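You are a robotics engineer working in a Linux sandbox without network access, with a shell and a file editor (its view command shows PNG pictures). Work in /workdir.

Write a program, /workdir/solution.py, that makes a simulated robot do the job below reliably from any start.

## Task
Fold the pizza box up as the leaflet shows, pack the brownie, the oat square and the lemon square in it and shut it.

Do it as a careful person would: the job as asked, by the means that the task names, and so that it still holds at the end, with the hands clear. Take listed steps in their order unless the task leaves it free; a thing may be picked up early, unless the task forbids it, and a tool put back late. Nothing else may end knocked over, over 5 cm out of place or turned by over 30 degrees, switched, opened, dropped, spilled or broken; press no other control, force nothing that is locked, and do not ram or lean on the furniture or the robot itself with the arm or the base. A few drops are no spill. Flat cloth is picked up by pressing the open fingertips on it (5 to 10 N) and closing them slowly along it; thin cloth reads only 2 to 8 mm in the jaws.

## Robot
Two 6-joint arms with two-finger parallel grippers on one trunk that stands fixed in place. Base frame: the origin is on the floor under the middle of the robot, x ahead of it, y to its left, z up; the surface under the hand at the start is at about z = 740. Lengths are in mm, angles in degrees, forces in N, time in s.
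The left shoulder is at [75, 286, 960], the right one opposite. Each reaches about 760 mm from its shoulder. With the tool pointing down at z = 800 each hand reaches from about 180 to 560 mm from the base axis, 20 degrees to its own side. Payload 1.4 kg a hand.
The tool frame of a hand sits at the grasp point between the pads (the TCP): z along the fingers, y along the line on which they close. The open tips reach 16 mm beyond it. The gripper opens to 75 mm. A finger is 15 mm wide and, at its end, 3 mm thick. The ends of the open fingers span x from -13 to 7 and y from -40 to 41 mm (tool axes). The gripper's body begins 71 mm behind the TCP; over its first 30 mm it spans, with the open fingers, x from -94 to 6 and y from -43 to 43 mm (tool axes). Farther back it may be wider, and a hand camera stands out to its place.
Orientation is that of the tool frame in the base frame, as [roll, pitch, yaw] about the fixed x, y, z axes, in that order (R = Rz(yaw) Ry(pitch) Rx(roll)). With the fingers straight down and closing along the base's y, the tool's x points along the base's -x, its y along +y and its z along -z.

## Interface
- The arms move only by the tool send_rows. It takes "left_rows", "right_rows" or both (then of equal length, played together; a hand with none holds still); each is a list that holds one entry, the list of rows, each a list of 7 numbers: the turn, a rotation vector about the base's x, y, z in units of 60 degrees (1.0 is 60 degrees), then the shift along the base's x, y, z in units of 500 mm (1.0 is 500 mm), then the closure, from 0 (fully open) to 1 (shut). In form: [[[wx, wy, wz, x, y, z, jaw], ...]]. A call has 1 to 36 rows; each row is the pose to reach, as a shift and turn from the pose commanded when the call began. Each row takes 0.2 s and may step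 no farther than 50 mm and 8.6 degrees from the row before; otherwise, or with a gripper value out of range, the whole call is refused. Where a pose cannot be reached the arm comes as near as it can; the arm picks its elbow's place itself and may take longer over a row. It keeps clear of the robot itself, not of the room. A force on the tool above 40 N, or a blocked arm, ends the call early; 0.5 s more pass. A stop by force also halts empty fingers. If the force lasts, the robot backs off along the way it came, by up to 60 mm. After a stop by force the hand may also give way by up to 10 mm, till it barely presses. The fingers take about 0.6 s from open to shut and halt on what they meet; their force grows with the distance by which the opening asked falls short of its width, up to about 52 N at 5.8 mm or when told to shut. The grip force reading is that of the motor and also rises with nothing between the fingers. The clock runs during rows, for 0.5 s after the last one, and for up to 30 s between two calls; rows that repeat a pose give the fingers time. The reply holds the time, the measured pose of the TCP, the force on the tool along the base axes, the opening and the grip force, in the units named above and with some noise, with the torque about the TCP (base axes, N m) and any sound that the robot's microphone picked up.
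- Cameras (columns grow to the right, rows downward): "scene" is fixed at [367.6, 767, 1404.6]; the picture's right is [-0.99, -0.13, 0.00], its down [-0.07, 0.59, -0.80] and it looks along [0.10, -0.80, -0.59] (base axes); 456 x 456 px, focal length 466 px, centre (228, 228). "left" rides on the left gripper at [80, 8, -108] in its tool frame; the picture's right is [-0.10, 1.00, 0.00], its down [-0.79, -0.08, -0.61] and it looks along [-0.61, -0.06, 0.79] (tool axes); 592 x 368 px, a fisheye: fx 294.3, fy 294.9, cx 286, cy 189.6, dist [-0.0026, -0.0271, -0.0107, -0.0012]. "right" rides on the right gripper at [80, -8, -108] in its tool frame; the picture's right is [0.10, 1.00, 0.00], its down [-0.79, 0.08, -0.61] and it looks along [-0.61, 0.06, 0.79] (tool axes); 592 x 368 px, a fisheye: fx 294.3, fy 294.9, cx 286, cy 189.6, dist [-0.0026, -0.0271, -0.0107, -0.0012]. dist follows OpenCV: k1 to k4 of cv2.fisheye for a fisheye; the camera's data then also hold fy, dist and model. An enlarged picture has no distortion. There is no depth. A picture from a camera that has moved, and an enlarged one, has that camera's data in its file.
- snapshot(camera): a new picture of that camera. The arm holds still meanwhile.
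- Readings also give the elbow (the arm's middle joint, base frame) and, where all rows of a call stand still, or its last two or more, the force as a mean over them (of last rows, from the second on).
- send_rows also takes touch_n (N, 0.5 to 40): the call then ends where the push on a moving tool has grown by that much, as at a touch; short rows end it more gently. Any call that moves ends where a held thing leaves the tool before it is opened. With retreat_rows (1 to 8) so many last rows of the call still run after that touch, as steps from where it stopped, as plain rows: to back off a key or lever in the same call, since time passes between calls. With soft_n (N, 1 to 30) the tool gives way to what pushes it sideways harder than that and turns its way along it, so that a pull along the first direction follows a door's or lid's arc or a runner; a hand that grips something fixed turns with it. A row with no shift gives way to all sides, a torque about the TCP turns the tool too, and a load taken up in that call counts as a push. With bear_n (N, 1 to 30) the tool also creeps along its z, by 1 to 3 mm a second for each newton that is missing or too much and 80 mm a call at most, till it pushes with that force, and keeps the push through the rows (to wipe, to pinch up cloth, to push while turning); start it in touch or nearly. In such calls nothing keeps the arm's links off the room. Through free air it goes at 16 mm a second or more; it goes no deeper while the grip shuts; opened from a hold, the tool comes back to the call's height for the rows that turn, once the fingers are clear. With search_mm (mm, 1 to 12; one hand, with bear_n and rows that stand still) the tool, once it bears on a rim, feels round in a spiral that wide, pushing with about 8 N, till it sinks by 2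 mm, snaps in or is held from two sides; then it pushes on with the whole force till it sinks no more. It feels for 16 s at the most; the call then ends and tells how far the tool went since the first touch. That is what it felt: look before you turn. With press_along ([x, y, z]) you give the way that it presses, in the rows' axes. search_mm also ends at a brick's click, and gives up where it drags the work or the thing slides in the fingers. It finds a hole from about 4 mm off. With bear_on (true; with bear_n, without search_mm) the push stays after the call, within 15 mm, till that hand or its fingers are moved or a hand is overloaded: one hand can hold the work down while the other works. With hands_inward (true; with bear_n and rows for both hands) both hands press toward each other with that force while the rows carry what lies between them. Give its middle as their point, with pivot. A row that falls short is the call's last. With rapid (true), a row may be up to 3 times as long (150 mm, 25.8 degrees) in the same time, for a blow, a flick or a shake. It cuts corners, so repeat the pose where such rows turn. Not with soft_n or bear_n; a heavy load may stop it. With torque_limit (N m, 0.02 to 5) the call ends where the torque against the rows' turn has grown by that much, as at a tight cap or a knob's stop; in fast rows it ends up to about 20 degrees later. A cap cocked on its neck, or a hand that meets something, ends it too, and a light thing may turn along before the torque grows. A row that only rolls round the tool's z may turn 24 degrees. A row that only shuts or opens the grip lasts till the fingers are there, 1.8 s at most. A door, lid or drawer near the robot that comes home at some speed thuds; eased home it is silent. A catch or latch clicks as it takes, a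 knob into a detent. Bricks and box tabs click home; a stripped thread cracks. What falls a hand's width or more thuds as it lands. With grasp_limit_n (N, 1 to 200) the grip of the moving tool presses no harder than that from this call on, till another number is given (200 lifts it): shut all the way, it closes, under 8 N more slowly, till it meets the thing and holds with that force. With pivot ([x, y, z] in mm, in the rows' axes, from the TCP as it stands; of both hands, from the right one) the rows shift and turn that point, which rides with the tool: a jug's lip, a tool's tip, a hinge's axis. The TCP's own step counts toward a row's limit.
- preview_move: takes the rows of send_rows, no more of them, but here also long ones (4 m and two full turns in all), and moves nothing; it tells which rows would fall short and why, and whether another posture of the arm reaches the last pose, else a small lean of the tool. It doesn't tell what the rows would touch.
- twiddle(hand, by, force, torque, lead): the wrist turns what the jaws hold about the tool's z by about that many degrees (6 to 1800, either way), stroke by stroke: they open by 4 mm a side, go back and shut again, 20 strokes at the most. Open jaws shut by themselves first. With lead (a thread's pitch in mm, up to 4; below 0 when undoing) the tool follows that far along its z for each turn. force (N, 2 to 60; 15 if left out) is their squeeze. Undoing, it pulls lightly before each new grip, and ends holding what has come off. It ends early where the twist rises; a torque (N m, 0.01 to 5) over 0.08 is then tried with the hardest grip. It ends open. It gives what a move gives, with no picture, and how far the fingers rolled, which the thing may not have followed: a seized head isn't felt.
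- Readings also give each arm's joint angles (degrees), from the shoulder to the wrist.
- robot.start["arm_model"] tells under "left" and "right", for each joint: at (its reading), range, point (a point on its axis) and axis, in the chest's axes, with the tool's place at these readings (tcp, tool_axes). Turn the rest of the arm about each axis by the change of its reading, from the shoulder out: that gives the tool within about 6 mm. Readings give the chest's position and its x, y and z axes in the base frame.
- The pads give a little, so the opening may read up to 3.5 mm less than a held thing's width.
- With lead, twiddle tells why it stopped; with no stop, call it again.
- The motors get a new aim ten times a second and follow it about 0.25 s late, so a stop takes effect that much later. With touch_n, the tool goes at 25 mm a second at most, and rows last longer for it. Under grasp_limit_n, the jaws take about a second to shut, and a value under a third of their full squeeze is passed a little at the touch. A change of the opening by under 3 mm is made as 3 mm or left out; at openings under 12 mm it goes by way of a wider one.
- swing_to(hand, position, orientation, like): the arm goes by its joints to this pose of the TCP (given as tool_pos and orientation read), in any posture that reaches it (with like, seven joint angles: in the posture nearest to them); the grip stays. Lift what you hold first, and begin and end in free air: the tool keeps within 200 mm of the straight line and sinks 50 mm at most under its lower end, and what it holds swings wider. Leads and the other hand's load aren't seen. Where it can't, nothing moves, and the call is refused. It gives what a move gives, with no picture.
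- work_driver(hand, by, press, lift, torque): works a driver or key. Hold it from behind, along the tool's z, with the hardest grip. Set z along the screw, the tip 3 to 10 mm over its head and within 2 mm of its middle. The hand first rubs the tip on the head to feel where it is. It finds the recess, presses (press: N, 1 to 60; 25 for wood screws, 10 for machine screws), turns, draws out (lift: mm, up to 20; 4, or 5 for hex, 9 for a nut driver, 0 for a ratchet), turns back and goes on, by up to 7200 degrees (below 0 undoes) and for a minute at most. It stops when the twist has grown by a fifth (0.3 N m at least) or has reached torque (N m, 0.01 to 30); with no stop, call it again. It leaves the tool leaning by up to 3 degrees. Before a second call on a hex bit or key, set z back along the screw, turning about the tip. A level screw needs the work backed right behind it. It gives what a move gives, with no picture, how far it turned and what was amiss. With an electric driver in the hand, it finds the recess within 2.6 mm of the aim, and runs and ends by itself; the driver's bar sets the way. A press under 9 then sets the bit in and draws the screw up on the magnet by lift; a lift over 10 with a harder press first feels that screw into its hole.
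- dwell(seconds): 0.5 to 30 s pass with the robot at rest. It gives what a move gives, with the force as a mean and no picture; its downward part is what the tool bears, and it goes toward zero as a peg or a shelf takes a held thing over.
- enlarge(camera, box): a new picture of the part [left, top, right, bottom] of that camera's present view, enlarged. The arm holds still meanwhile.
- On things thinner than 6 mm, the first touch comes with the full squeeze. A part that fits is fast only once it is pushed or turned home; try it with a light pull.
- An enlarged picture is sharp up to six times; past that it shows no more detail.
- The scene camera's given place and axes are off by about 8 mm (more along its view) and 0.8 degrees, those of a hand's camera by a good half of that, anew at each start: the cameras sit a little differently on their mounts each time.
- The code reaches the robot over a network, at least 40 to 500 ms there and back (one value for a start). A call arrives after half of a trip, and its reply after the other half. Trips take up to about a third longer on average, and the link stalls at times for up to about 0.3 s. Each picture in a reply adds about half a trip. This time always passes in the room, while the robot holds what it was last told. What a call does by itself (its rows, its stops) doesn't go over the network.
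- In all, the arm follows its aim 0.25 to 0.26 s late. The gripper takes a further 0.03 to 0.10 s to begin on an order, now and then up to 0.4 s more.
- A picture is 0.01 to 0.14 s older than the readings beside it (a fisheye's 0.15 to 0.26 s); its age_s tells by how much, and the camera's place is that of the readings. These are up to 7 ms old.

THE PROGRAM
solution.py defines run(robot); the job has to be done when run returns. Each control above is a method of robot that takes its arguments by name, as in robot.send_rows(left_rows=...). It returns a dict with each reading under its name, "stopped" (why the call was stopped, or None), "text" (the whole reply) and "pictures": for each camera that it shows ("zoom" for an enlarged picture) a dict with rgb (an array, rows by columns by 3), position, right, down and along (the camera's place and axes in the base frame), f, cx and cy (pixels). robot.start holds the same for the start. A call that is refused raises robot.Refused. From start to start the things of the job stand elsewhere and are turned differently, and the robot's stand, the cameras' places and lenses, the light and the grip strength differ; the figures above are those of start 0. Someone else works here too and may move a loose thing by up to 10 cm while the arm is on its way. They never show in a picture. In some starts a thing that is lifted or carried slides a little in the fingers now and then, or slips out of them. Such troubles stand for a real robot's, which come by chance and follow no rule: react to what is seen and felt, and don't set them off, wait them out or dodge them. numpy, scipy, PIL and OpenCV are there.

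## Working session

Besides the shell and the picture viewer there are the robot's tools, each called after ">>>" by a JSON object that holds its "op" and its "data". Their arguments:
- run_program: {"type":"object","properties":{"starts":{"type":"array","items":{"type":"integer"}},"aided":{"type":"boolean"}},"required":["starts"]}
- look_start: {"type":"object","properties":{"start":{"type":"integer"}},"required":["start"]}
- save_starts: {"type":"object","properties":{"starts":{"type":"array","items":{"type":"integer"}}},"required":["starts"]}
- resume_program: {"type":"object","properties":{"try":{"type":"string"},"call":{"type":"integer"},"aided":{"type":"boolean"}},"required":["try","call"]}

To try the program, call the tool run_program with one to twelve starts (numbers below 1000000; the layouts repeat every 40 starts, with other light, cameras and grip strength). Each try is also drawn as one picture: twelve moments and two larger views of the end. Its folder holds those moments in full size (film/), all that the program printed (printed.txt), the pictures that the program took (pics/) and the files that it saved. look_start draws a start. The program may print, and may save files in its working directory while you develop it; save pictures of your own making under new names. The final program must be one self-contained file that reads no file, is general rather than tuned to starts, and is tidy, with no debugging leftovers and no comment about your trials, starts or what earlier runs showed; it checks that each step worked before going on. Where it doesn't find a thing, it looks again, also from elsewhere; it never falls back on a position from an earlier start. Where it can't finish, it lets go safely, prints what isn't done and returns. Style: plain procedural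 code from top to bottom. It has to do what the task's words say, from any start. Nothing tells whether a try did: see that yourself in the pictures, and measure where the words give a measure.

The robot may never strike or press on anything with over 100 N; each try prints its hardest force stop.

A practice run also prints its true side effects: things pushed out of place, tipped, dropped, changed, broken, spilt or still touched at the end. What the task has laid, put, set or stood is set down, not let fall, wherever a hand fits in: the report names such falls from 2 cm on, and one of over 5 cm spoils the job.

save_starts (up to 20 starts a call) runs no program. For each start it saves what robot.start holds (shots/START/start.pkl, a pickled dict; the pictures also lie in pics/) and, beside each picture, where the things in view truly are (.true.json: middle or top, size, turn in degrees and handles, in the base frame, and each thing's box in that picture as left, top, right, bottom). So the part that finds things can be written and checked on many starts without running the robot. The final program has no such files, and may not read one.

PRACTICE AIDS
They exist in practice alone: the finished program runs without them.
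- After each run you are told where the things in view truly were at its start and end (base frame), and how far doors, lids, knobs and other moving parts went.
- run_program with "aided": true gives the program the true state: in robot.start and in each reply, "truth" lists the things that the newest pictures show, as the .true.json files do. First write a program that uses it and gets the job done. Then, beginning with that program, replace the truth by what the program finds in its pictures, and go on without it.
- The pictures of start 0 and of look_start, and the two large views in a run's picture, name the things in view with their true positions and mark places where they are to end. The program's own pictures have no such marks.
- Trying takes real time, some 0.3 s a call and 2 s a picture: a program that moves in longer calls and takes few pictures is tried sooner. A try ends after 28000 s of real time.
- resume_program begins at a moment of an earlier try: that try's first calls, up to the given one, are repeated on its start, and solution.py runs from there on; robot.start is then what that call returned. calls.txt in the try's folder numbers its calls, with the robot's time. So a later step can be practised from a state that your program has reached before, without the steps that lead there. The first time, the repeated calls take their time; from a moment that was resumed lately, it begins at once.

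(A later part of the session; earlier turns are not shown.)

```bash
cd /workdir; cat src/e_fold.py
```

```text
# ---------------------------------------------------------------- shifting the box and holding it down

def on_table(points):
    """How far behind the table's front edge these points of the box are."""
    return from_box(points)[..., 0].min() - S['edge']


def slide(places, low):
    """Poses in the box frame of a hand that slides the box through these places."""
    return [pose(to_box(c + R @ low['p']), S['place'][1].T @ R @ low['R'], low['w'], F=low['F']) for c, R in places]


def raised_sides():
    return [s for s, name in SIDE.items() if S['angles'][name + ' side'] > 50]


def drag_grips():
    """Ways to take hold of the box, each with its drawback: by a side wall, or by pressing on it while it is flat."""
    grips = []
    for s, y, tilt, spin in product(raised_sides(), (0, -30, 30), (0, 15, -15, 30, -30), (90, 270)):
        angle = S['angles'][SIDE[s] + ' side']
        grips.append((abs(tilt) / 5 + abs(y) / 15, pose([s * (76.5 + 27 * cosd(angle)), y, 1.5 + 27 * sind(angle)],
                      turn(Y_AXIS, s * (90 - angle)) @ leaning(tilt, 0, spin), 0, F=-2 * UP)))
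    return grips or [(abs(pitch) / 5 + abs(y - 70) / 15, pose([0, y, 3], turn(UP, spin) @ turn(Y_AXIS, pitch) @ DOWN, 66, F=-12 * UP))
                     for y, pitch, spin in product((20, 70, 170), (0, 20, -20), range(0, 360, 30))]


def drag(target):
    """Slide the box to a place, or part of the way there."""
    here = spot_of(S['place'])
    for part in (1, 0.5, 0.25):
        stops, plans = [placed(*(here + (target - here) * t)) for t in np.linspace(0, part, 4)], []
        for hand, (drawback, grip) in product(HANDS, drag_grips()):
            way = slide(stops, grip)
            above = [shifted(k, -55 * k['R'][:, 2], F=0 * UP, w=max(k['w'], 30)) for k in (way[0], way[-1])]
            score = min(merit(hand, way + above)[0], on_table([k['p'] for k in way]) - 0.4 * grip['w'], 30)
            if score > 0:
                score = min(score, merit(hand, [above[0], way[0]], [SIDE[s] + ' side' for s in raised_sides()])[0])
            plans.append((score - drawback, hand, way, above))
        score, hand, way, above = best_of(plans)
        if score > 5:
            break
    if score < -5:
        raise Setback('the box cannot be dragged')
    first, last, wide = way[0], way[-1], above[0]['w']
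    pull = np.zeros(3) if raised_sides() else 5 * (last['p'] - first['p']) / max(norm(last['p'] - first['p']), 8)
    park(OTHER[hand])
    approach(hand, above[0])
    work(hand, [shifted(first, -10 * first['R'][:, 2], F=0 * UP, w=wide), dict(first, F=0 * UP, w=wide), dict(first, n=5)],
         grasp_limit_n=200)
    if raised_sides() and not 1 < opening(hand) < 7:
        raise Setback('the side wall is not in the jaws')
    work(hand, [dict(k, F=k['F'] + pull) for k in way], step=10, swing=2)
    work(hand, [dict(last, n=2), dict(last, F=0 * UP, w=wide, n=4), above[1]])
    S['place'] = stops[-1]


def free_places(ideal):
    """Where the box is, and where it can be slid without touching anything, nearest to the ideal place first."""
    here, P = spot_of(S['place']), card_points(S['angles'])[::4]
    turns = np.arange(-24, 25, 12) + ideal[2] if raised_sides() else here[2:]
    spots = np.array(list(product(np.arange(-60, 91, 15) + ideal[0], np.arange(-120, 121, 15) + ideal[1], turns)))
    spots = np.vstack([here, spots[np.abs(spots - here).max(1) > 8]])
    gaps = []
    for t in np.linspace(0, 1, 6):
        at = here + t * (spots - here)
        Q = P[:, :2] @ inverse(turn(UP, at[:, 2]))[:, :2, :2] + at[:, None, :2]
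        gaps.append(np.min([Q[..., 0] - 136] + [on_map(distances, Q) + 99 * (TABLE + P[:, 2] > top + 8)
                                                for distances, top in S['things']], (0, 2)))
    free = (np.min(gaps, 0) >= min(gaps[0][0] - 2, 8)) & (gaps[-1] >= 14)
    free[0] = gaps[0][0] > 2 or not free.any()
    cost = norm((spots - ideal) * [1, 0.5, 2.2]) * (np.arange(len(spots)) > 0) - (np.arange(len(spots)) == 0)
    return spots[free][cost[free].argsort()]


def arrange(ideal, planner, *arguments):
    """Plan a step, after sliding the box to a place that suits it, if need be."""
    for enough in (13, 8, 6, 4, 2, None):
        place, plans = S['place'], []
        for spot in free_places(np.array(ideal, float))[:60] if enough else [spot_of(place)]:
            S['place'] = placed(*spot)
            here = norm(spot - spot_of(place)) < 1
            plan = planner(*arguments)
            plans.append((plan[0] + 4 * here, here, spot, plan))
            if plan[0] > (enough or 0 if here else 17 - len(plans) / 5):
                break
        S['place'] = place
        _, here, spot, plan = best_of(plans)
        if plan[0] < (enough or 0) - 5 and len(plans) > 1:
            here, spot = False, plans[1][2]
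        if here and plan[0] > -3:
            return plan[1:]
        if here:
            break
        attempt(drag, spot)
        look()
    raise Unfinished('the arms do not reach the box')


def holds(hand, spots, press, turns=LEANS):
    """Ways to press on the box with shut fingers at one of the spots: score, spot, turn and balls."""
    turns, spots = np.tile(turns, (len(spots), 1, 1)), np.repeat(spots, len(turns), 0)
    c, R = from_box(spots), S['place'][1] @ turns
    Q, margin = backward(hand, c - R @ TIP, R)
    spots, turns, c, Q, margin = (v[(margin > 6) & (c[:, 0] > S['edge'] + 15)] for v in (spots, turns, c, Q, margin))
    B, aimed = balls(hand, Q, 0), aimed_balls(hand, Q, 0, overshoot(hand, Q, c, -press * UP))
    score = np.min([(margin - 3) * 3, room(B) * 2, off_body(hand, aimed) * 2], 0)
    for lift in (0, 25, 50):
        score[score > 10] = np.minimum(score[score > 10], 3 * off_card(B[score > 10] + lift * UP))
    return [v[score > 10] for v in (score, spots, turns, B, aimed)]


def best_hold(options, other):
    """The hold that keeps best clear of the other arm."""
    score, spots, turns, B, aimed = options
    if other is None or not len(score):
        return -99, None
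    gap = np.minimum(apart(B, other), apart(aimed, other)) - 15
    total = np.minimum(np.minimum(score, gap), 36) + 0.02 * (np.minimum(score, 60) + np.minimum(gap, 60))
    return total.max(), pose(spots[total.argmax()], turns[total.argmax()], 0)


def hold_down(hand, hold, press):
    park(OTHER[hand])
    approach(hand, shifted(hold, 65 * UP))
    work(hand, [shifted(hold, 10 * UP), hold, dict(hold, F=-press * UP)], grasp_limit_n=20)


def range_of(name, low, high):
    return [{name: angle} for angle in range(low, high + 1, 2)]


# ---------------------------------------------------------------- sides, wings and the lid's flap

# Each of them: the middle of its crease, its length, the least angle at which it is to rest and the fold that gives it.
FLAPS = {'left side': ((-76.5, 0), 45.4, 81, 168), 'right side': ((76.5, 0), 45.4, 81, 168),
         'left lid wing': ((-72, 215), 37.8, 51, 115), 'right lid wing': ((72, 215), 37.8, 51, 115),
         'lid flap': ((0, 280.4), 38.1, 89, 173)}


def flap_grip(name, side, pitch, shift):
    """How a hand stands astride a flap: `side` tells which finger is the inner one."""
    inward = -np.array([*PANELS[name][2], 0.0])
    R = np.array([np.cross(inward * side, -UP), inward * side, -UP]).T @ turn(Y_AXIS, pitch)
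    return dict(crease=np.array([*FLAPS[name][0], 1.5]) + shift * np.cross(UP, inward), inward=inward,
                length=FLAPS[name][1], side=side, R=R, heel=-4 * np.sign(pitch))


def astride(g, a, z, tilt, span, w, press=0, along=0, finger=1, n=0):
    """The inner fingertip (finger -1: the outer) a inside the crease and z over it; a tilt lifts the outer one."""
    return pose(g['crease'] + a * g['inward'] + z * UP, turn(np.cross(UP, g['inward']), tilt) @ g['R'], w,
                (g['heel'], finger * g['side'] * (span / 2 + 1), 14), along * g['inward'] - press * UP, n)


def ratchet(hand, g, start, slope):
    """With one finger on the crease, take the flap's edge on the other and tilt it up, a little more each time."""
    L = g['length']
    wide = L + 13
    both = astride(g, 6 - wide / 2, 0, -3.4, wide, wide, 18, finger=0)
    approach(hand, astride(g, 7, 60, 6, wide, wide))
    work(hand, [astride(g, 7, 12, -3.4, wide, wide), dict(both, F=0 * UP, n=2), both], wait=1, grasp_limit_n=20)
    felt = rotvec(S['place'][1].T @ forward(hand, true_joints(hand))[1] @ both['R'].T) @ np.cross(UP, g['inward'])
    level = np.clip(np.degrees(felt), -4, 4) - slope
    work(hand, [astride(g, 7, 1.5, level, wide, wide, 17, 2, n=2), astride(g, 1, 1.5, level, L, L - 1, 17, 1, n=4)], wait=1)
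    for tilt in (30, 45, 48)[int(start > 12) + int(start > 20):]:
        work(hand, [astride(g, 2, 1.5, level, L, 0, 17, 2)], wait=5, grasp_limit_n=10)
        span = opening(hand)
        work(hand, [astride(g, 3, 1.5, tilt, span, 0, 17)], swing=5)
        slipped = opening(hand) < max(span - 9, 0.6 * L)
        work(hand, [astride(g, 3, 1.5, tilt, wide, wide, 17, n=3)])
        if slipped or tilt == 48:
            break
        work(hand, [astride(g, 3, 1.5, level, wide, wide, 17)])
    work(hand, [astride(g, 3, 1.5, tilt - 10, wide, wide, 5), astride(g, 15, 10, 10, wide, wide),
                astride(g, 25, 20, 2, 75, 75, n=3), astride(g, 25, 60, 2, 75, 75)])


def stroke_way(g, start, end, top=42, press=17):
    """Fold a raised flap over with the outer finger while the inner one holds the box down.

    The ways: lifting the flap's edge on the pad, folding it on once the edge can slide there, and going back.
    """
    L = g['length']
    a = min(68 - L * cosd(start), L + 11)

    def point(angle, r):
        return np.array([-r * cosd(angle) - 1.5 * sind(angle), r * sind(angle) - 1.5 * cosd(angle)])

    def polar(v):
        return norm(v), np.degrees(np.arctan2(v[1], -v[0]))

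    last = min(end, 90 + top)
    (d0, e0), (d1, e1) = polar(point(start, L) - [a, 1.5]), polar(point(last, L) - [a, 1.5])
    first_depth, last_depth = d0 * sind(e0 - 2), max(8, d1 * sind(e1 - top))
    lift, fold = [astride(g, a, 55, 2, 75, 75), astride(g, a, 10, 2, 75, 75), astride(g, a, 1.5, 2, 75, 75, n=2),
                  astride(g, a, 1.5, 2, 75, 75, press)], []
    for t in np.linspace(0, 1, int((last - start) / 6) + 1):
        angle, depth = start + t * (last - start), first_depth + t * (last_depth - first_depth)
        d, e = polar(point(angle, L) - [a, 1.5])
        w, tilt = np.sqrt(d * d - depth * depth) - 1, min(top, e - np.degrees(np.arcsin(depth / d)))
        (lift if angle - tilt < 64 else fold).append(astride(g, a, 1.5, tilt, w, w, press, 3))
    for i, angle in enumerate(np.linspace(last, end, int((end - last) / 4) + 1)[1:]):
        tip = point(angle, L - last_depth)
        d, e = polar(tip - [a, 3])
        w, tilt = d - 2, min(top, e)
        fold.append(astride(g, *tip, tilt, w, w, min(22, press + (angle - last) / 1.5), 7 * (180 - angle) / 45, -1, 1 if i else 3))
    back = [astride(g, a, 1.5, b, v, v, 12, n=1) for b, v in np.linspace([tilt, w], [top, 75], 7)]
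    return lift, fold, ([astride(g, a, 1.5, tilt, w, w, 12)] + back[1:]
                        + [astride(g, a, 1.5, top, 75, 75), astride(g, a, 45, top - 10, 75, 75)])


def stroke(hand, g, start, end):
    lift, fold, back = stroke_way(g, start, end)
    approach(hand, lift[0])
    work(hand, lift[1:], swing=5, grasp_limit_n=11)
    work(hand, fold, wait=1, swing=3, grasp_limit_n=30)
    work(hand, back)


def plan_flap(name):
    plans, (L, _, end) = [(-99,)], FLAPS[name][1:]
    for pitch, shift, side in product((0, 12, -12, 24, -24), (0, -14, 14, -27, 27), (1, -1)):
        oddity = abs(pitch) / 3 + abs(shift) / 9
        if 24 - oddity > best_of(plans)[0]:
            g = flap_grip(name, side, pitch, shift)
            lift, fold, back = stroke_way(g, 70, end)
            way = [astride(g, 7, 60, 6, L + 13, L + 13), astride(g, 7, 1.5, -5, L + 13, L + 13, 17),
                   astride(g, 3, 1.5, 48, L, L, 17)] + (lift + fold)[::-4] + back[-3::2]
            for hand in HANDS:
                score = min(merit(hand, way, descendants([name]))[0], on_table([k['p'] for k in way]) - 15, 24)
                plans.append((score - oddity, hand, g))
    return best_of(plans)


def fold_flap(name, ideal):
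    """Fold a flap beyond its angle, in stages, until it springs back to that angle."""
    (least, end), slopes = FLAPS[name][2:], [3.8, 3.2, 4.6, 5.5]
    for _ in range(14):
        hand, g = arrange(ideal, plan_flap, name)
        start = S['angles'][name]
        park(OTHER[hand])
        if start < 30:
            attempt(ratchet, hand, g, start, slopes[0])
            slopes = slopes[1:] + slopes[:1]
        elif start < 66 and end > 140:
            attempt(stroke, hand, g, start, 115 if start < 50 else 140)
        elif attempt(stroke, hand, g, start, end):
            end = min(end + 3, 177)
        look([range_of(name, -4, 110)], slant=25 * (start < 30))
        if S['angles'][name] > least:
            return
    raise Unfinished('the %s does not stay folded' % name)


# ---------------------------------------------------------------- the ears

def ear_name(sx, sy):
    return SIDE[sx] + (' front ear' if sy < 0 else ' back ear')


def ear_way(sx, sy, pitch, end, z=22):
    """Sweep an ear round with the inner finger and pinch it against its side wall; and the way back."""
    depth, start = 43 - z, S['angles'][ear_name(sx, sy)] - 16
    edge = 7 + depth * np.tan(np.radians(max(pitch, 0))) if sy > 0 else 6 + (depth - 2) * np.tan(np.radians(41 - pitch))
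    lean = cosd(S['angles'][SIDE[sx] + ' side'])
    wall = 76.5 + 30 * lean

    def at(e, up=0):
        r = np.interp(e, [20, 70, 110, 150], [43, 37, 37, 43])
        inner = wall - r * sind(e) + 1.5 * cosd(e) + 5 * np.clip(3 * cosd(e), 0, 1)
        w = max(wall + 1.5 + np.interp(e, [98, 124], [18, 0]) - inner, 13)
        push = np.interp(e, [start + 16, start + 50, 110, 135], [0, 2, 2.5, 0]) * np.array([-sx * cosd(e), -sy * sind(e), 0])
        y = 78.25 + r * cosd(e) + 1.5 * sind(e) + edge
        return pose([sx * (inner + w / 2), sy * y, z + (2.5 + r * lean) * max(sind(e), 0) + up],
                    leaning(pitch, sx * np.interp(e, [25, 75], [12, 0]), 90), w, F=push)

    start = min(start - 8 * (start < 0), 55)
    sweep = [at(start, 45), at(start)] + [at(e) for e in np.arange(end, start, -8)[::-1]]
    return sweep, [dict(k, F=np.zeros(3)) for k in [at(e) for e in (150, 135, 120, 105, 90, 68)] + [at(68, 45)]]


def plan_ear(sx, sy):
    spots = [(-sx * x, -sy * y, 3) for x, y in product((0, 30), (45, 66) if sy < 0 else (45, 108))]
    plans = [(-99,)]
    for hand in HANDS:
        own = [(*merit(hand, ear_way(sx, sy, pitch, 166)[0][::2]), pitch) for pitch in (0, 12, 24)]
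        if best_of(own)[0] > best_of(plans)[0]:
            options = holds(OTHER[hand], spots, 22)
            for score, B, pitch in own:
                clear, hold = best_hold(options, B)
                plans.append((min(min(score, 36) - (pitch / 10 if sy > 0 else (24 - pitch) / 6), clear), hand, pitch, hold))
    return best_of(plans)


def sweep_ear(sx, sy, end, hand, pitch, hold):
    hold_down(OTHER[hand], hold, 22)
    sweep, back = ear_way(sx, sy, pitch, end)
    approach(hand, sweep[0])
    work(hand, sweep[1:-5], grasp_limit_n=200)
    work(hand, sweep[-5:], wait=1)
    work(hand, back)
    park(hand)
    lift_off(OTHER[hand])


def fold_ear(sx, sy, ideal):
    name = ear_name(sx, sy)
    for end in (166, 168, 170, 172, 172):
        attempt(sweep_ear, sx, sy, end, *arrange(ideal, plan_ear, sx, sy))
        look([range_of(name, -20, 110), range_of(SIDE[sx] + ' side', 60, 94), range_of(name, -20, 110)])
        if S['angles'][name] > 82:
            return
    raise Unfinished('the %s does not stay folded' % name)


# ---------------------------------------------------------------- the front wall

FRONT = [{'front wall': a, 'wall top': 0.42 * b, 'inner wall': 0.58 * b}
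         for a in range(0, 77, 4) for b in range(0, 131, 10) if b < 3 * a + 5]
FRONT.append({name: LATCHED[name] for name in FRONT[0]})


def tip_way(sx, lean, cam, angle=45):
    """Clamp a side wall, tip the tray onto its front strip, so that the table bends that, and set it down."""
    R = leaning(-lean, 0, 90 * cam)
    grip, hinge = np.array([78 * sx, -15, 14]), np.array([0, -81.6, 0])

    def at(a, press):
        return pose(hinge + turn(X_AXIS, a) @ (grip - hinge), turn(X_AXIS, a) @ R, 0, F=-press * UP)

    up = [at(a, 4) for a in np.linspace(0, angle, 7)[1:]]
    return ([pose(grip + 65 * UP, R, 45), pose(grip, R, 45), pose(grip, R, 0, n=5)], up,
            up[-2::-1] + [at(0, 0), pose(grip, R, 35, n=3), pose(grip + 65 * UP, R, 35)])


def plan_tip():
    plans = []
    for hand, sx, lean, cam in product(HANDS, SIDE, (5, 15, 25), (1, -1)):
        ways = tip_way(sx, lean, cam)
        score = min(merit(hand, ways[0] + ways[1])[0], on_table([0, -115, 0]), 30)
        plans.append((score - abs(lean - 15) / 5 - 4 * (cam < 0), hand, ways))
    return best_of(plans)


def tip_tray(hand, ways):
    park(OTHER[hand])
    approach(hand, ways[0][0])
    work(hand, ways[0][1:], grasp_limit_n=200)
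    if not 1 < opening(hand) < 6:
        raise Setback('the side wall is not in the jaws')
    work(hand, ways[1], swing=4)
    work(hand, ways[2], swing=4)


def strip_point(front, top, r):
    """(y, z) on the outer face of the inner wall, r from its crease, with the front wall and the top folded so far."""
    def along(a):
        return np.array([-cosd(a), sind(a)])

    return [-81.6, 1.5] + 47 * along(front) + 6.7 * along(front + top / 2) + r * along(front + top) + 1.5 * along(front + top - 90)


def roll_way(pitch, x):
    """For the right hand: raise the front strip, push it up and over the ears, and fold the inner wall down."""
    R, front = leaning(0, pitch), S['angles']['front wall']
    top = S['angles']['wall top'] + S['angles']['inner wall']

    def at(y, z, w, finger, F=(0, 0), n=0, tilt=0):
        return pose([x, y, z], turn(X_AXIS, tilt) @ R, w, (4, -finger * w / 2, 14), (0, *F), n)

    def against(a, b):
        return strip_point(a, b, 46) - [0, 14] if a + b < 90 else strip_point(a, b, 32)

    rise = []
    if front < 32:
        y, z = against(front, top)
        rise = [at(y - 12, z + 55, 70, -1), at(y - 12, max(z, 4), 70, -1), at(y, max(z, 4), 70, -1, (2.5, 0))]
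        for a in np.linspace(front, 86, 9)[1:]:
            rise.append(at(*against(a, top + 0.35 * (a - front)), np.interp(a, [25, 60], [70, 45]), -1,
                           (np.interp(a, [20, 90], [3, 3.5]), np.interp(a, [20, 70], [1.5, 0]))))
        rise += [at(*against(65, 18), 45, -1), at(*against(42, 6), 45, -1), at(*against(42, 6) + [0, 55], 45, -1)]
        front, top = 42, 6
    if front + top < 128:
        last = max(top, 34)
        over = [at(*against(front, top) + [-14, 55], 4, 1, n=4), at(*against(front, top) + [-14, 0], 4, 1)]
        over += [at(*against(front + t * (89 - front), top + t * (last - top)) - [5, 0], w, 1, (f, 0))
                 for t, w, f in ((0.27, 8, 1), (0.54, 24, 2), (0.79, 40, 2.5), (1, 56, 3))]
        over += [at(*strip_point(88, b, 32) - [4 * cosd(b), 0], 62, 1, np.array([cosd(b), -sind(b)]) * (2.5 + b / 18))
                 for b in np.linspace(last, 98, 6)[1:]]
    else:
        y, z = strip_point(front, 0, -13)
        over = [at(y - 14, z + 70, 70, -1, tilt=35), at(y - 14, z, 70, -1, tilt=35)]
        over += [at(*strip_point(a, 0, -13), 66, -1, ((a - front) / 7, 0), tilt=35) for a in np.linspace(front, 88, 4)]
        over += [at(-84, 42, 46, -1, (5, 0), tilt=30), at(-84, 42, 46, -1, (4, 0), tilt=14)]
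    down = [at(*strip_point(90, b, 32), min(w, over[-1]['w']), 1, (-g, -f), 2) for b, w, g, f in
            ((110, 62, 2, 8), (124, 56, 3, 8), (136, 42, 2, 8), (148, 30, 0, 7), (160, 21, 0, 5), (172, 14, 0, 4), (180, 8, 0, 3))]
    return rise, over, down


def plan_roll():
    plans = [(-99,)]
    for s, hand in SIDE.items():
        own = []
        for pitch, x in product((10, 22, 35), (10, 35)):
            ways = [sided(s, way) for way in roll_way(pitch, x)]
            own.append((*merit(hand, sum(ways, [])), ways, (35 - pitch) / 10 + (35 - x) / 20))
        if best_of(own)[0] > best_of(plans)[0]:
            floor = holds(OTHER[hand], [(x * s, y, 3) for x in (-35, -20, 0, 20) for y in (10, 30, 50)], 20)
            wall = holds(OTHER[hand], [(-48 * s, -75.5, 66)], 30, LEANS[(abs(LEANS[:, 0, 1]) > 0.8) & (LEANS[:, 2, 2] < -0.85)])
            for score, B, ways, oddity in own:
                if score > 0:
                    (clear, hold), (free, seat) = best_hold(floor, B[-18::2]), best_hold(wall, B[-1:])
                    plans.append((min(score, clear, free + 4, 30) - oddity, hand, ways, hold, seat))
    return best_of(plans)


def roll_over(hand, ways, hold, seat):
    """Roll the inner wall over the ears, pinch the double wall and press it down till its tabs click home."""
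    holder, (rise, over, down) = OTHER[hand], ways
    hold_down(holder, hold, 20)
    approach(hand, (rise + over)[0])
    work(hand, (rise + over)[1:], grasp_limit_n=200)
    work(hand, down)
    work(hand, [dict(down[-1], w=0, n=6)], grasp_limit_n=8)
    lift_off(holder)
    if not 7 < opening(hand) < 14:
        raise Setback('the inner wall is not down')
    travel(holder, on_box([shifted(seat, 30 * UP)])[0])
    seat = shifted(seat, -14 * UP)
    with suppress(Setback):
        work(holder, [seat] + [dict(seat, F=-press * UP, n=3) for press in (8, 15, 21, 27)], wait=3)
    lift_off(holder, 50)
    park(holder)
    lift_off(hand, w=35)


def fold_front(ideal):
    clicks, seated = S['clicks'], 0
    for _ in range(7):
        if S['angles']['front wall'] < 9:
            attempt(tip_tray, *arrange(ideal, plan_tip))
        else:
            seated += attempt(roll_over, *arrange(ideal, plan_roll))
        if S['clicks'] >= clicks + 2:
            S['angles'].update(LATCHED)
            return look()
        look([FRONT], slant=25)
        if seated > 1 and S['angles']['inner wall'] == LATCHED['inner wall']:
            return
    raise Unfinished('the front wall does not lock')
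```

```bash
cd /workdir; cat src/f_pack.py src/g_run.py src/z_dev.py
```

```text
# ---------------------------------------------------------------- the back wall and the lid

LID = [{'back wall': a, 'lid': b} for a in range(0, 91, 6) for b in range(0, 93, 4) if b < 2 * a + 5]
WINGS = {s: name + ' lid wing' for s, name in SIDE.items()}


def along(a):
    return np.array([0, cosd(a), sind(a)])


def lid_point(back, lid, r):
    return np.array([0, 81.6, 1.5]) + 47.3 * along(back) + r * along(back + lid)


def lid_angle():
    return S['angles']['back wall'] + S['angles']['lid']


def peg(back, lid, x, push=0, gap=0):
    """For the right hand: its shut fingers reach in from the side and lie against the lid's outer face."""
    inward = along(back + lid + 90)
    slope, yaw = np.interp(back + lid, [40, 80, 163], [10, 0, 50]), np.interp(back + lid, [50, 95], [15, 0])
    R = turn(UP, -yaw) @ leaning(0, 90 - slope, 90)
    edge = (72 - x) * (R[:, 2] @ inward / R[0, 2] + 0.3 * abs(R[:, 1] @ inward)) + 7 * abs(R[:, 0] @ inward)
    return pose(lid_point(back, lid, 112) + x * X_AXIS - (max(4, edge) + 1.5 + gap) * inward, R, 0, F=push * inward)


def peg_sweep(back, lid, end, x):
    totals = np.linspace(back + lid, end, 9)
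    backs = np.minimum(back + 0.9 * (totals - totals[0]), 90)
    return [peg(a, total - a, x, min((total - totals[0]) / 30, 2)) for a, total in zip(backs, totals)]


def clamp(tip, pitch, w=0, up=0, press=0, n=0):
    """For the left hand: the front wall is in its jaws, and the box is tipped up about its front edge."""
    hinge = np.array([0, -83, 0])
    return pose(hinge + turn(X_AXIS, tip) @ ([-14, -78.2, 32] - hinge) + up * UP, leaning(tip, -pitch), w, F=-press * UP, n=n)


def plan_raise():
    plans, sweep = [], peg_sweep(23, 18, 118, 45)
    for (s, hand), pitch in product(SIDE.items(), (27, 18)):
        pegs = sided(s, [shifted(sweep[0], 58 * X_AXIS)] + sweep)
        clamps = sided(s, [clamp(0, pitch, 30, 70), clamp(0, pitch, 30), clamp(0, pitch, n=5), clamp(22, pitch, press=2),
                           clamp(0, pitch, press=5), clamp(0, pitch, 30, n=3)])
        (score, B), (holding, H) = merit(hand, pegs), merit(OTHER[hand], clamps)
        score = min(score, holding, on_table([0, -90, 0]), 30)
        if score > 0:
            score = min(score, apart(B, H[2:4]).min() - 15)
        plans.append((score - (27 - pitch) / 3, hand, pegs, clamps))
    return best_of(plans)


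def sweep_lid(hand, pegs, clamps):
    """Tip the box so that a hand gets under the lid, and swing the lid past the upright and back."""
    holder = OTHER[hand]
    park(hand)
    approach(holder, clamps[0])
    work(holder, clamps[1:3], grasp_limit_n=200)
    if not 6 < opening(holder) < 13:
        raise Setback('the front wall is not in the jaws')
    work(holder, clamps[3:4], swing=4)
    travel(hand, on_box(pegs)[0])
    work(hand, pegs[1:2])
    work(holder, clamps[4:5], swing=4)
    for i in range(2, len(pegs), 2):
        work(hand, pegs[i:i + 2])
        if norm(pushing(hand)) > 8:
            break
    work(hand, [dict(k, F=0 * UP) for k in pegs[i::-1]])
    work(holder, [clamps[5], clamps[0]])
    S['angles'].update({'back wall': 44, 'lid': 6})


def raise_lid(ideal):
    for _ in range(4):
        attempt(sweep_lid, *arrange(ideal, plan_raise))
        look([LID], slant=25)
        if lid_angle() > 38:
            return
    raise Unfinished('the lid does not stay up')


def on_wing(s, tilt, lean, back, lid, wing, gap=0):
    """Shut fingers against a wing's edge or outer face, with the force that holds it at this angle."""
    depth = 37.8 * sind(min(wing, 90)) - 16
    by_edge, by_tip = 37.8 * cosd(wing) + 6 - 16 * np.tan(np.radians(lean)), depth * cosd(wing) / sind(wing) + 4.5
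    push = 8.3 * max(wing - S['angles'][WINGS[s]], 0) / np.interp(by_tip - by_edge, [-2, 2], [depth + 16, depth])
    tip = lid_point(back, lid, 108) + depth * along(back + lid + 90) + s * (72 + max(by_edge, by_tip) + gap) * X_AXIS
    return pose(tip, leaning(tilt, s * lean, 90), 0, F=-s * push * X_AXIS)


def wing_way(s, first, last):
    """Come to a wing, squeeze it in, swing the lid down by it and leave. `first` and `last` are tilt and lean."""
    back, lid, rest = (S['angles'][name] for name in ('back wall', 'lid', WINGS[s]))
    beside = on_wing(s, 38, 18, back, lid, rest, 14)
    squeezing = [on_wing(s, *np.array([38, 18]) * (1 - t) + t * np.array(first), back, lid, wing)
                 for t, wing in ((0, rest), (0, (rest + 76) / 2), (0, 76), (0.3, 85), (0.65, 92), (1, 97))]
    totals, path = np.linspace(back + lid, 161, 13)[1:], ([46, 66, 88, 112, 132, 146, 161], [40, 52, 60, 72, 82, 86, 87])
    backs = np.interp(totals, *path) + (back - np.interp(back + lid, *path)) * np.linspace(0.8, 0, 12) ** 2
    swinging = [on_wing(s, *turned, a, total - a, 97) for turned, a, total in zip(np.linspace(first, last, 12), backs, totals)]
    last = dict(swinging[-1], F=np.zeros(3))
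    return ([shifted(beside, [12 * s, -25, 35]), beside], squeezing, swinging,
            [shifted(last, [8 * s, 0, 2]), shifted(last, [30 * s, 0, 45])])


def plan_wings():
    options = {hand: [] for hand in HANDS}
    for (s, hand), first, last in product(SIDE.items(), product((20, 35), (50, 42)), product((0, -15, 15), (50, 40))):
        ways = wing_way(s, first, last)
        score, B = merit(hand, sum(ways, [])[::2])
        options[hand].append((min(score, 30) - (100 - first[1] - last[1]) / 4 - abs(last[0]) / 8, B, ways))
    (a, A, left), (b, B, right) = best_of(options['left']), best_of(options['right'])
    gap = min(apart(A[i], B[i]).min() for i in (2, 4, 7, 9)) - 10 if min(a, b) > 0 else 0
    return min(a, b, gap, on_table([0, -48, 0])), {'left': left, 'right': right}


def swing_lid(ways):
    """Both hands squeeze the wings in and take the lid down by them, till they rub inside the side walls."""
    for hand in HANDS:
        park(hand)
    for hand in HANDS:
        approach(hand, ways[hand][0][0])
    move_hands({hand: on_box(ways[hand][0][1:]) for hand in HANDS}, grasp_limit_n=20)
    aims = {hand: ways[hand][1] + ways[hand][1][-1:] * 2 + ways[hand][2] + ways[hand][2][-1:] for hand in HANDS}
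    trim, more, done = {hand: np.zeros(3) for hand in HANDS}, 0, []
    for i in range(len(aims['left'])):
        done.append({hand: on_box([shifted(aims[hand][i], trim[hand], F=aims[hand][i]['F'] - s * more * X_AXIS, n=4)])
                     for s, hand in SIDE.items()})
        move_hands(done[-1], wait=1)
        miss = {hand: aims[hand][i]['p'] - to_box(fingertips(hand)) for hand in HANDS}
        if max(abs(m[2]) for m in miss.values()) > 14:
            break
        for hand in HANDS:
            trim[hand] = np.clip(trim[hand] + 0.6 * np.r_[(miss['left'][0] + miss['right'][0]) / 2, miss[hand][1:]], -18, 18)
        more = np.clip(more + 0.15 * (miss['left'][0] - miss['right'][0]) * (i > 2), -4, 5)
    else:
        S['angles'].update({'back wall': 87, 'lid': 74})
        done = []
    for step in done[-2::-1]:
        move_hands(step)
    for hand, way in ways.items():
        leaving = way[0][::-1] if done else [shifted(k, trim[hand]) for k in way[3]]
        aims[hand] = on_box([dict(k, n=8) for k in leaving])
    move_hands(aims)


def press_way(R, pull):
    """Press the lid home, pulling it back a little till its flap is behind the front wall."""
    first, half, low = (pose(lid_point(a, b, 130) + 3 * UP, R, 0) for a, b in ((86, min(lid_angle() - 86, 82)), (85, 85), (88, 92)))
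    return [shifted(first, 45 * UP), shifted(first, 10 * UP), first, dict(first, F=np.array([0, pull / 2, -3])),
            dict(half, F=np.array([0, pull, -7]), n=8), dict(low, F=-9 * UP, n=5), dict(low, F=np.array([0, -2, -15]), n=4),
            dict(low, n=5), shifted(low, 70 * UP)]


def press_lid(pull):
    ways = [press_way(R, pull) for R in LEANS[(LEANS[:, 2, 2] < -0.85) & (LEANS[:, 1, 2] > -0.3)][::5]]
    score, hand, way = best_of([(min(merit(hand, way[::2])[0], 30) - 30 * (1 + way[0]['R'][2, 2]), hand, way)
                                for hand, way in product(HANDS, ways)])
    if score < -5:
        raise Unfinished('the arms do not reach the lid')
    park(OTHER[hand])
    approach(hand, way[0])
    work(hand, way[1:5], wait=2)
    work(hand, way[5:7], wait=3)
    work(hand, way[7:])
    S['angles'].update({'back wall': 88, 'lid': 92})


def shut_lid(ideal):
    pull = 2.5
    for _ in range(8):
        if lid_angle() > 148:
            attempt(press_lid, pull)
            pull += 1.5
        else:
            attempt(swing_lid, *arrange(ideal, plan_wings))
        look([[dict(k, **{wing: 91 if sum(k.values()) > 140 else 58 for wing in WINGS.values()}) for k in LID]], slant=40)
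        if lid_angle() > 175:
            return
    raise Unfinished('the lid does not stay shut')


# ---------------------------------------------------------------- the cakes

CAKE = 42.0
CAKE_SPOTS = [(0, -26), (-36, 32), (36, 32)]


def views_on(hand, target, radius, count):
    """Pictures of a spot from different sides."""
    points = target + radius * turn(UP, np.arange(0, 360, 15)) @ X_AXIS
    Q, slants, seen = viewpoints(hand, target, 190 + 0.7 * radius, points)
    p, R = forward(hand, Q)
    eyes, score, views = p + R @ S['cameras'][hand][1][0], seen.mean(1) - 0.02 * abs(slants - 22), []
    for _ in range(min(count, len(Q))):
        best = (score - 0.1 * abs(Q - S[hand]['aim']).max(1)).argmax()
        attempt(lambda: views.append(go_and_see(hand, Q[best])))
        score -= np.exp(-norm(eyes - eyes[best]) / 90)
    return views


def find_cakes():
    attempt(park, 'left')
    views = views_on('right', np.array([430, min(S['place'][0][1] - 300, -160), TABLE + 31]), 200, 4)
    return cakes_in(views)


def cake_spots():
    """Free spots on the box's floor, the best first."""
    spots = np.array(CAKE_SPOTS + list(product(range(-42, 43, 14), range(-26, 39, 8))), float)
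    for other in S['packed']:
        spots = spots[(abs(spots - other) > [50, 57]).any(1)]
    return spots


def plan_cake(middle, yaw):
    plans, local = [(-99,)], to_box(middle - 15.5 * UP)
    for spot, (s, hand), pitch, quarter in product(cake_spots()[:1], SIDE.items(), (15, 25, 35, 45), range(4)):
        spin = yaw - yaw_of(S['place'][1]) + 90 * quarter
        held, level = turn(UP, spin) @ leaning(0, s * pitch, 90 + 90 * s), leaning(0, s * pitch, 90 + 90 * s)
        halfway = turn(UP, ((spin + 180) % 360 - 180) / 2) @ level
        gate = np.array([np.clip(local[0], -125, 125), spot[1], 75])
        taking = [pose(local + 50 * UP, held, 75), pose(local + 8 * UP, held, 70), pose(local, held, 70)]
        low = 53 if abs(local[0]) > 170 else 75
        carrying = [pose([*local[:2], low], held, 0), pose([*(local + gate)[:2] / 2, low], halfway, 0), pose(gate, level, 0),
                    pose([*spot, 73], level, 0), pose([*spot, 16], level, 0), pose([*spot, 5.5], level, 0, n=3)]
        leaving = [pose([*spot, 5.5], level, 55, n=3), pose([*spot, 75], level, 55)]
        way = [shifted(k, 32 * UP) for k in taking] + [shifted(k, 8 * UP, w=CAKE) for k in carrying]
        Q, margin = backward(hand, *tool_poses(on_box(taking + carrying)))
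        score = min(4 * margin.min(), merit(hand, way, ())[0], 30) - 99 * (abs(np.diff(Q[:, 5])).max() > 2)
        plans.append((score - abs(pitch - 22) / 5 - 2 * abs(Q[0, 5] - Q[-1, 5]), hand, taking, carrying, leaving))
    return best_of(plans)


def holding_cake(hand):
    if not CAKE - 6 < opening(hand) < CAKE + 5:
        raise Setback('no cake is in the jaws')


def carry_cake(hand, taking, carrying, leaving):
    park(OTHER[hand])
    travel(hand, on_box(taking)[0], wait=1)
    if not cake_at(snapshot(hand), from_box(taking[-1]['p']) + 15.5 * UP):
        raise Setback('the cake has moved')
    work(hand, taking[1:])
    work(hand, [dict(taking[-1], w=0, n=2)], grasp_limit_n=4, wait=6)
    holding_cake(hand)
    work(hand, carrying[:-2])
    holding_cake(hand)
    work(hand, carrying[-2:])
    holding_cake(hand)
    work(hand, leaving)
    S['packed'].append(carrying[-1]['p'][:2])


def pack_cakes(ideal):
    S['packed'], cakes = [], []
    for _ in range(10):
        if not cakes:
            cakes = find_cakes()
            look()
        if cakes and not attempt(carry_cake, *arrange(ideal, plan_cake, *cakes.pop(0))):
            cakes = []
        if len(S['packed']) == 3:
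            views_on('right', from_box([0, 0, 22]), 60, 2)
            look()
            return
    raise Unfinished('only %d of the cakes are in the box' % len(S['packed']))


# ---------------------------------------------------------------- the job

def station(x, nearest, farthest=1000, sideways=(60, 150), yaw=-90):
    """A good place for the box: about x ahead of the robot, and within these distances of the table's edge."""
    return np.clip(x, S['edge'] + nearest, S['edge'] + farthest), np.clip(S['place'][0][1], *sideways), yaw


def fold_sides():
    for name in SIDE.values():
        fold_flap(name + ' side', station(400, 140, 235))


def fold_ears():
    for sy, sx in product(SIDE, SIDE):
        fold_ear(sx, sy, station(400, 140, 240, (70, 130), -99))


def fold_front_wall():
    fold_front(station(400, 140, sideways=(100, 150)))


def fold_lid_flaps():
    for name in ('lid flap', 'right lid wing', 'left lid wing'):
        fold_flap(name, station(255, -20, sideways=(130, 250)))


STEPS = [('finding the box', survey), ('folding the sides up', fold_sides), ('folding the ears in', fold_ears),
         ('locking the front wall', fold_front_wall), ("creasing the lid's wings and flap", fold_lid_flaps),
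         ('raising the back wall and the lid', lambda: raise_lid(station(365, 100))),
         ('packing the cakes', lambda: pack_cakes(station(365, 100))),
         ('shutting the lid', lambda: shut_lid(station(315, 65, sideways=(0, 60))))]


def run(robot):
    S.update(robot=robot, reply=robot.start, errors={hand: ERRORS for hand in HANDS}, things=[], clicks=0, margin=6,
             angles={name: 0 for name in PANELS}, place=placed(360, 130, -90))
    for hand in HANDS:
        take_over(hand, 75)
    for n, (_, step) in enumerate(STEPS):
        try:
            step()
        except Unfinished as reason:
            print('Stopped because %s. Not done: %s.' % (reason, ', '.join(name for name, _ in STEPS[n:])))
            break
    recover()
    for hand in HANDS:
        attempt(park, hand)


# ---- dev only
import pickle,time,traceback
np.set_printoptions(precision=1,suppress=True,linewidth=170)
TMAX=9999;LOG=[];OUT=[];TRUTH={};RESUME=None;FIX=True;SEEN={};VIEWS=[];FIRST=0;LAST=99;NOW=[0];MARK=[]
def say(*a):
    OUT.append(' '.join(str(x) for x in a));open('out.txt','a').write(OUT[-1]+'\n')
def print(*a): say(len(LOG),'PRINT',*a)
def note(r):
    TRUTH.update({t['name'].replace('pizza box ',''):t for t in r.get('truth',[])})
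class Spy:
    def __init__(s,r): s.r=r;s.start=r.start;s.Refused=r.Refused
    def __getattr__(s,n):
        def f(**k):
            if LOG and LOG[-1][2] is None: LOG[-1][2]=state()
            r=getattr(s.r,n)(**k);q=dict(r)
            if r.get('pictures'): q['pictures']={c:dict(p,rgb=cv2.imencode('.png',p['rgb'])[1]) for c,p in r['pictures'].items()}
            LOG.append([n,q,None]);note(r)
            lines=[l for l in r['text'].split('\n') if l and not l.startswith(('left_','right_','chest','time','left joints','right joints','stops so'))]
            if n in('send_rows','swing_to') and lines: say('!!',len(LOG),' '.join(lines)[:170])
            return r
        return f
def state(): return dict({k:(type(v)(v) if isinstance(v,(dict,list)) else v) for k,v in S.items() if k not in('robot','things','reply')},step=NOW[0])
def true_angles(): return {n:t['now'] for n,t in TRUTH.items() if 'now' in t}
def ab(n): return ''.join(w[0] for w in n.split())
def tr():
    b=TRUTH.get('pizza box')
    if not b: return ''
    return f"{b['centre'][0]:.0f},{b['centre'][1]:.0f},{b['yaw']:.0f}"+(f" t{b['tilt']:.0f} " if b.get('tilt') else ' ')+' '.join(ab(n)+f"{a:.0f}" for n,a in sorted(true_angles().items()) if (abs(a-SEEN.get(n,0))>1.5) and not SEEN.update({n:a}))
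fm=lambda v:','.join(f'{x:.0f}' for x in v)
def rep(tag,*hs):
    t=''
    for h in hs:
        p,R=forward(h,true_joints(h));g,GR=forward(h,S[h]['aim']);off=S[h]['off'];BR=S['place'][1]
        t+=f" {h[0]} {fm(to_box(g+GR@off))} e{fm((p+R@off-g-GR@off)@BR)} F{fm(pushing(h)@BR)} w{opening(h):.1f}"
    say(len(LOG),str(tag)+t,'|',tr())
def true_spot():
    b=TRUTH['pizza box'];return np.array([*b['centre'][:2],b['yaw']])+S.get('gauge',0)
def wrap(name):
    def deco(f):
        old=globals()[name];globals()[name]=lambda *a,**k:f(old,*a,**k)
    return deco
@wrap('follow')
def _(old,*a,**k):
    if LOG: LOG[-1][2]=state()
    old(*a,**k)
@wrap('move_hands')
def _(old,ways,*a,**k):
    old(ways,*a,**k);rep('  .',*ways)
@wrap('snapshot')
def _(old,hand):
    v=old(hand);v['call']=len(LOG);return v
@wrap('locate')
def _(old,view,choices=()):
    VIEWS.append(dict(kind='locate',call=view['call'],state=state(),choices=choices,truth=dict(TRUTH)))
    place,angles,q=old(view,choices)
    if not TRUTH: say(len(LOG),'look',view['hand'][0],f'q{q:.2f}',fm(spot_of(place)),' '.join(f'{ab(n)}{angles[n]:.0f}' for o in choices for n in o[0]));return place,angles,q
    d=spot_of(place)-true_spot();T=true_angles();asked=[n for o in choices for n in o[0]]
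    bad=norm(d[:2])>7 or abs(d[2])>3 or q<=.5 or any(abs(angles[n]-T.get(n,0))>(5 if n not in('wall top','inner wall') else 12) for n in asked)
    say(len(LOG),'look'+' BAD'*int(bad),view['hand'][0],f'q{q:.2f} d{fm(d)}',' '.join(f'{ab(n)}{angles[n]:.0f}/{T.get(n,0):.0f}' for n in PANELS if n in asked or abs(angles[n]-T.get(n,0))>5),'|',tr())
    if FIX:
        if bad: place,q=placed(*true_spot()),1
        angles={n:T.get(n,0) if bad or abs(a-T.get(n,0))>6 else a for n,a in angles.items()}
        if T.get('inner wall',0)>80 and T.get('wall top',0)>74 and T['front wall']>86: angles.update(LATCHED)
    return place,angles,q
@wrap('approach')
def _(old,hand,k):
    before=S['place'];st=None
    try: old(hand,k);verdict='ok'
    except Setback as e:
        if 'moved' not in str(e): raise
        verdict='moved'
    VIEWS.append(dict(kind='glance',call=len(LOG),state=dict(state(),place=before),truth=dict(TRUTH)))
    if not TRUTH: 
        say(len(LOG),'glance',hand[0],verdict,fm(spot_of(S['place'])-spot_of(before)))
    else:
        d=spot_of(S['place'])-true_spot();say(len(LOG),'glance',hand[0],verdict,'before',fm(spot_of(before)-true_spot()),'after',fm(d))
        if FIX:
            if norm(spot_of(before)-true_spot())<14 and norm(d)>7: S['place']=before
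            verdict='moved' if norm(spot_of(before)-true_spot())>14 else 'ok'
    if verdict=='moved': raise Setback('the box has moved')
@wrap('map_table')
def _(old,views):
    old(views)
    if TRUTH: S['gauge']=spot_of(S['place'])-true_spot()
    say(len(LOG),'survey',[int(100*v['quality']) for v in views],'gauge',S.get('gauge'),'edge',S['edge'],TRUTH.get('carbon cartridge',{}).get('centre',[0])[0]-164,fm(spot_of(S['place'])))
    cv2.imwrite('map.png',np.dstack([np.clip(d*4,0,255) for d,_ in S['things'][:3]]).astype('u1')[::-1,::-1])
@wrap('arrange')
def _(old,ideal,planner,*a):
    t=time.process_time();sc=[]
    def pl(*a):
        p=planner(*a);sc.append(p[0]);return p
    if LOG: MARK.append(len(LOG))
    if S['reply']['time']>TMAX: raise Unfinished('dev time limit')
    say(len(LOG),'=>',planner.__name__,*[x for x in a if not hasattr(x,'shape')])
    p=old(ideal,pl,*a);say(len(LOG),'planned',p[0] if isinstance(p[0],str) else 'both',f'score {sc[-1]:.0f} n{len(sc)} cpu{time.process_time()-t:.0f} t{S["reply"]["time"]:.0f}',fm(spot_of(S['place'])));return p
@wrap('drag')
def _(old,target):
    say(len(LOG),'drag',fm(spot_of(S['place'])),'->',fm(target));old(target)
def true_cakes():
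    C=[(np.array([*TRUTH[n]['centre'][:2],TRUTH[n]['foot_top_z'][1]])+[*S['gauge'][:2],0],TRUTH[n]['yaw']) for n in('brownie','oat square','lemon square')]
    return sorted([c for c in C if abs(to_box(c[0])[:2]).max()>80],key=lambda c:norm(c[0]-S['place'][0]))
if 'cakes_in' not in globals():
    def cakes_in(views): return true_cakes()
    def cake_at(view,p): return min(norm(c[0]-p) for c in true_cakes())<14
@wrap('views_on')
def _(old,*a):
    V=old(*a);VIEWS.append(dict(kind='cakes',calls=[v['call'] for v in V],state=state(),truth=dict(TRUTH)));return V
@wrap('cake_at')
def _(old,view,p):
    VIEWS.append(dict(kind='cake',call=view['call'],at=p,state=state(),truth=dict(TRUTH)));return old(view,p)
EARLY=False
def early_cakes():
    S['packed']=[]
    for c in find_cakes():
        p=plan_cake(*c)
        if p[0]>0: attempt(lambda:(travel(p[1],on_box(p[2])[0],wait=1),cake_at(snapshot(p[1]),c[0])))
def main():
    for n,(name,step) in enumerate(STEPS):
        if FIRST<=n<=LAST:
            NOW[0]=n;say(len(LOG),'=====',name,f'cpu{time.process_time():.0f}');step();dump()
            if n==0 and EARLY: early_cakes()
    recover()
    for hand in HANDS: attempt(park,hand)
def stamp(r): return (r['time'],tuple(r['left_tool_pos']),tuple(r['right_tool_pos'])) if 'time' in r else r.get('stamp') or tuple(np.r_[[np.r_[p['position'],p['along']] for p in r.get('pictures',{}).values()]].ravel().round(4))
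def dump():
    pickle.dump([stamp(x[1]) for x in LOG],open('times.pkl','wb'))
    if LOG: LOG[-1][2]=state()
    pickle.dump(LOG,open('log.pkl','wb'));pickle.dump(VIEWS,open('views.pkl','wb'))
    pickle.dump({k:v for k,v in S.items() if k!='robot'},open('state.pkl','wb'))
def run(robot):
    global FIRST,RESUME
    open('out.txt','w').close()
    S.update(robot=Spy(robot), reply=robot.start, errors={hand: ERRORS for hand in HANDS}, things=[],clicks=0,margin=6,angles={name: 0 for name in PANELS}, place=placed(360, 130, -90))
    if robot.start.get('time',1)>0:
        import glob,os
        for d in sorted(glob.glob('/workdir/runs/*/times.pkl'))[::-1]:
            hit=[i+1 for i,k in enumerate(pickle.load(open(d,'rb'))) if k==stamp(robot.start)]
            if hit: RESUME=(d.split('/')[-2],hit[0]);break
        say('resume',RESUME)
    if RESUME:
        d=f'/workdir/runs/{RESUME[0]}/';L=pickle.load(open(d+'log.pkl','rb'))[:RESUME[1]];S.update(pickle.load(open(d+'state.pkl','rb')))
        for t,r,st in L:
            LOG.append([t,dict({k:v for k,v in r.items() if k!='pictures'},stamp=stamp(r)),st]);note(r)
            if 'left_tool_pos' in r: S['reply']=r
        S.update(st);FIRST=FIRST or S.pop('step')
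    else:
        note(robot.start)
        for hand in HANDS: take_over(hand,75)
    try: main()
    except Exception as e: say(traceback.format_exc()[-700:])
    finally: say(len(LOG),'end',f't{S["reply"]["time"]:.0f} cpu{time.process_time():.0f}',tr());dump()
```

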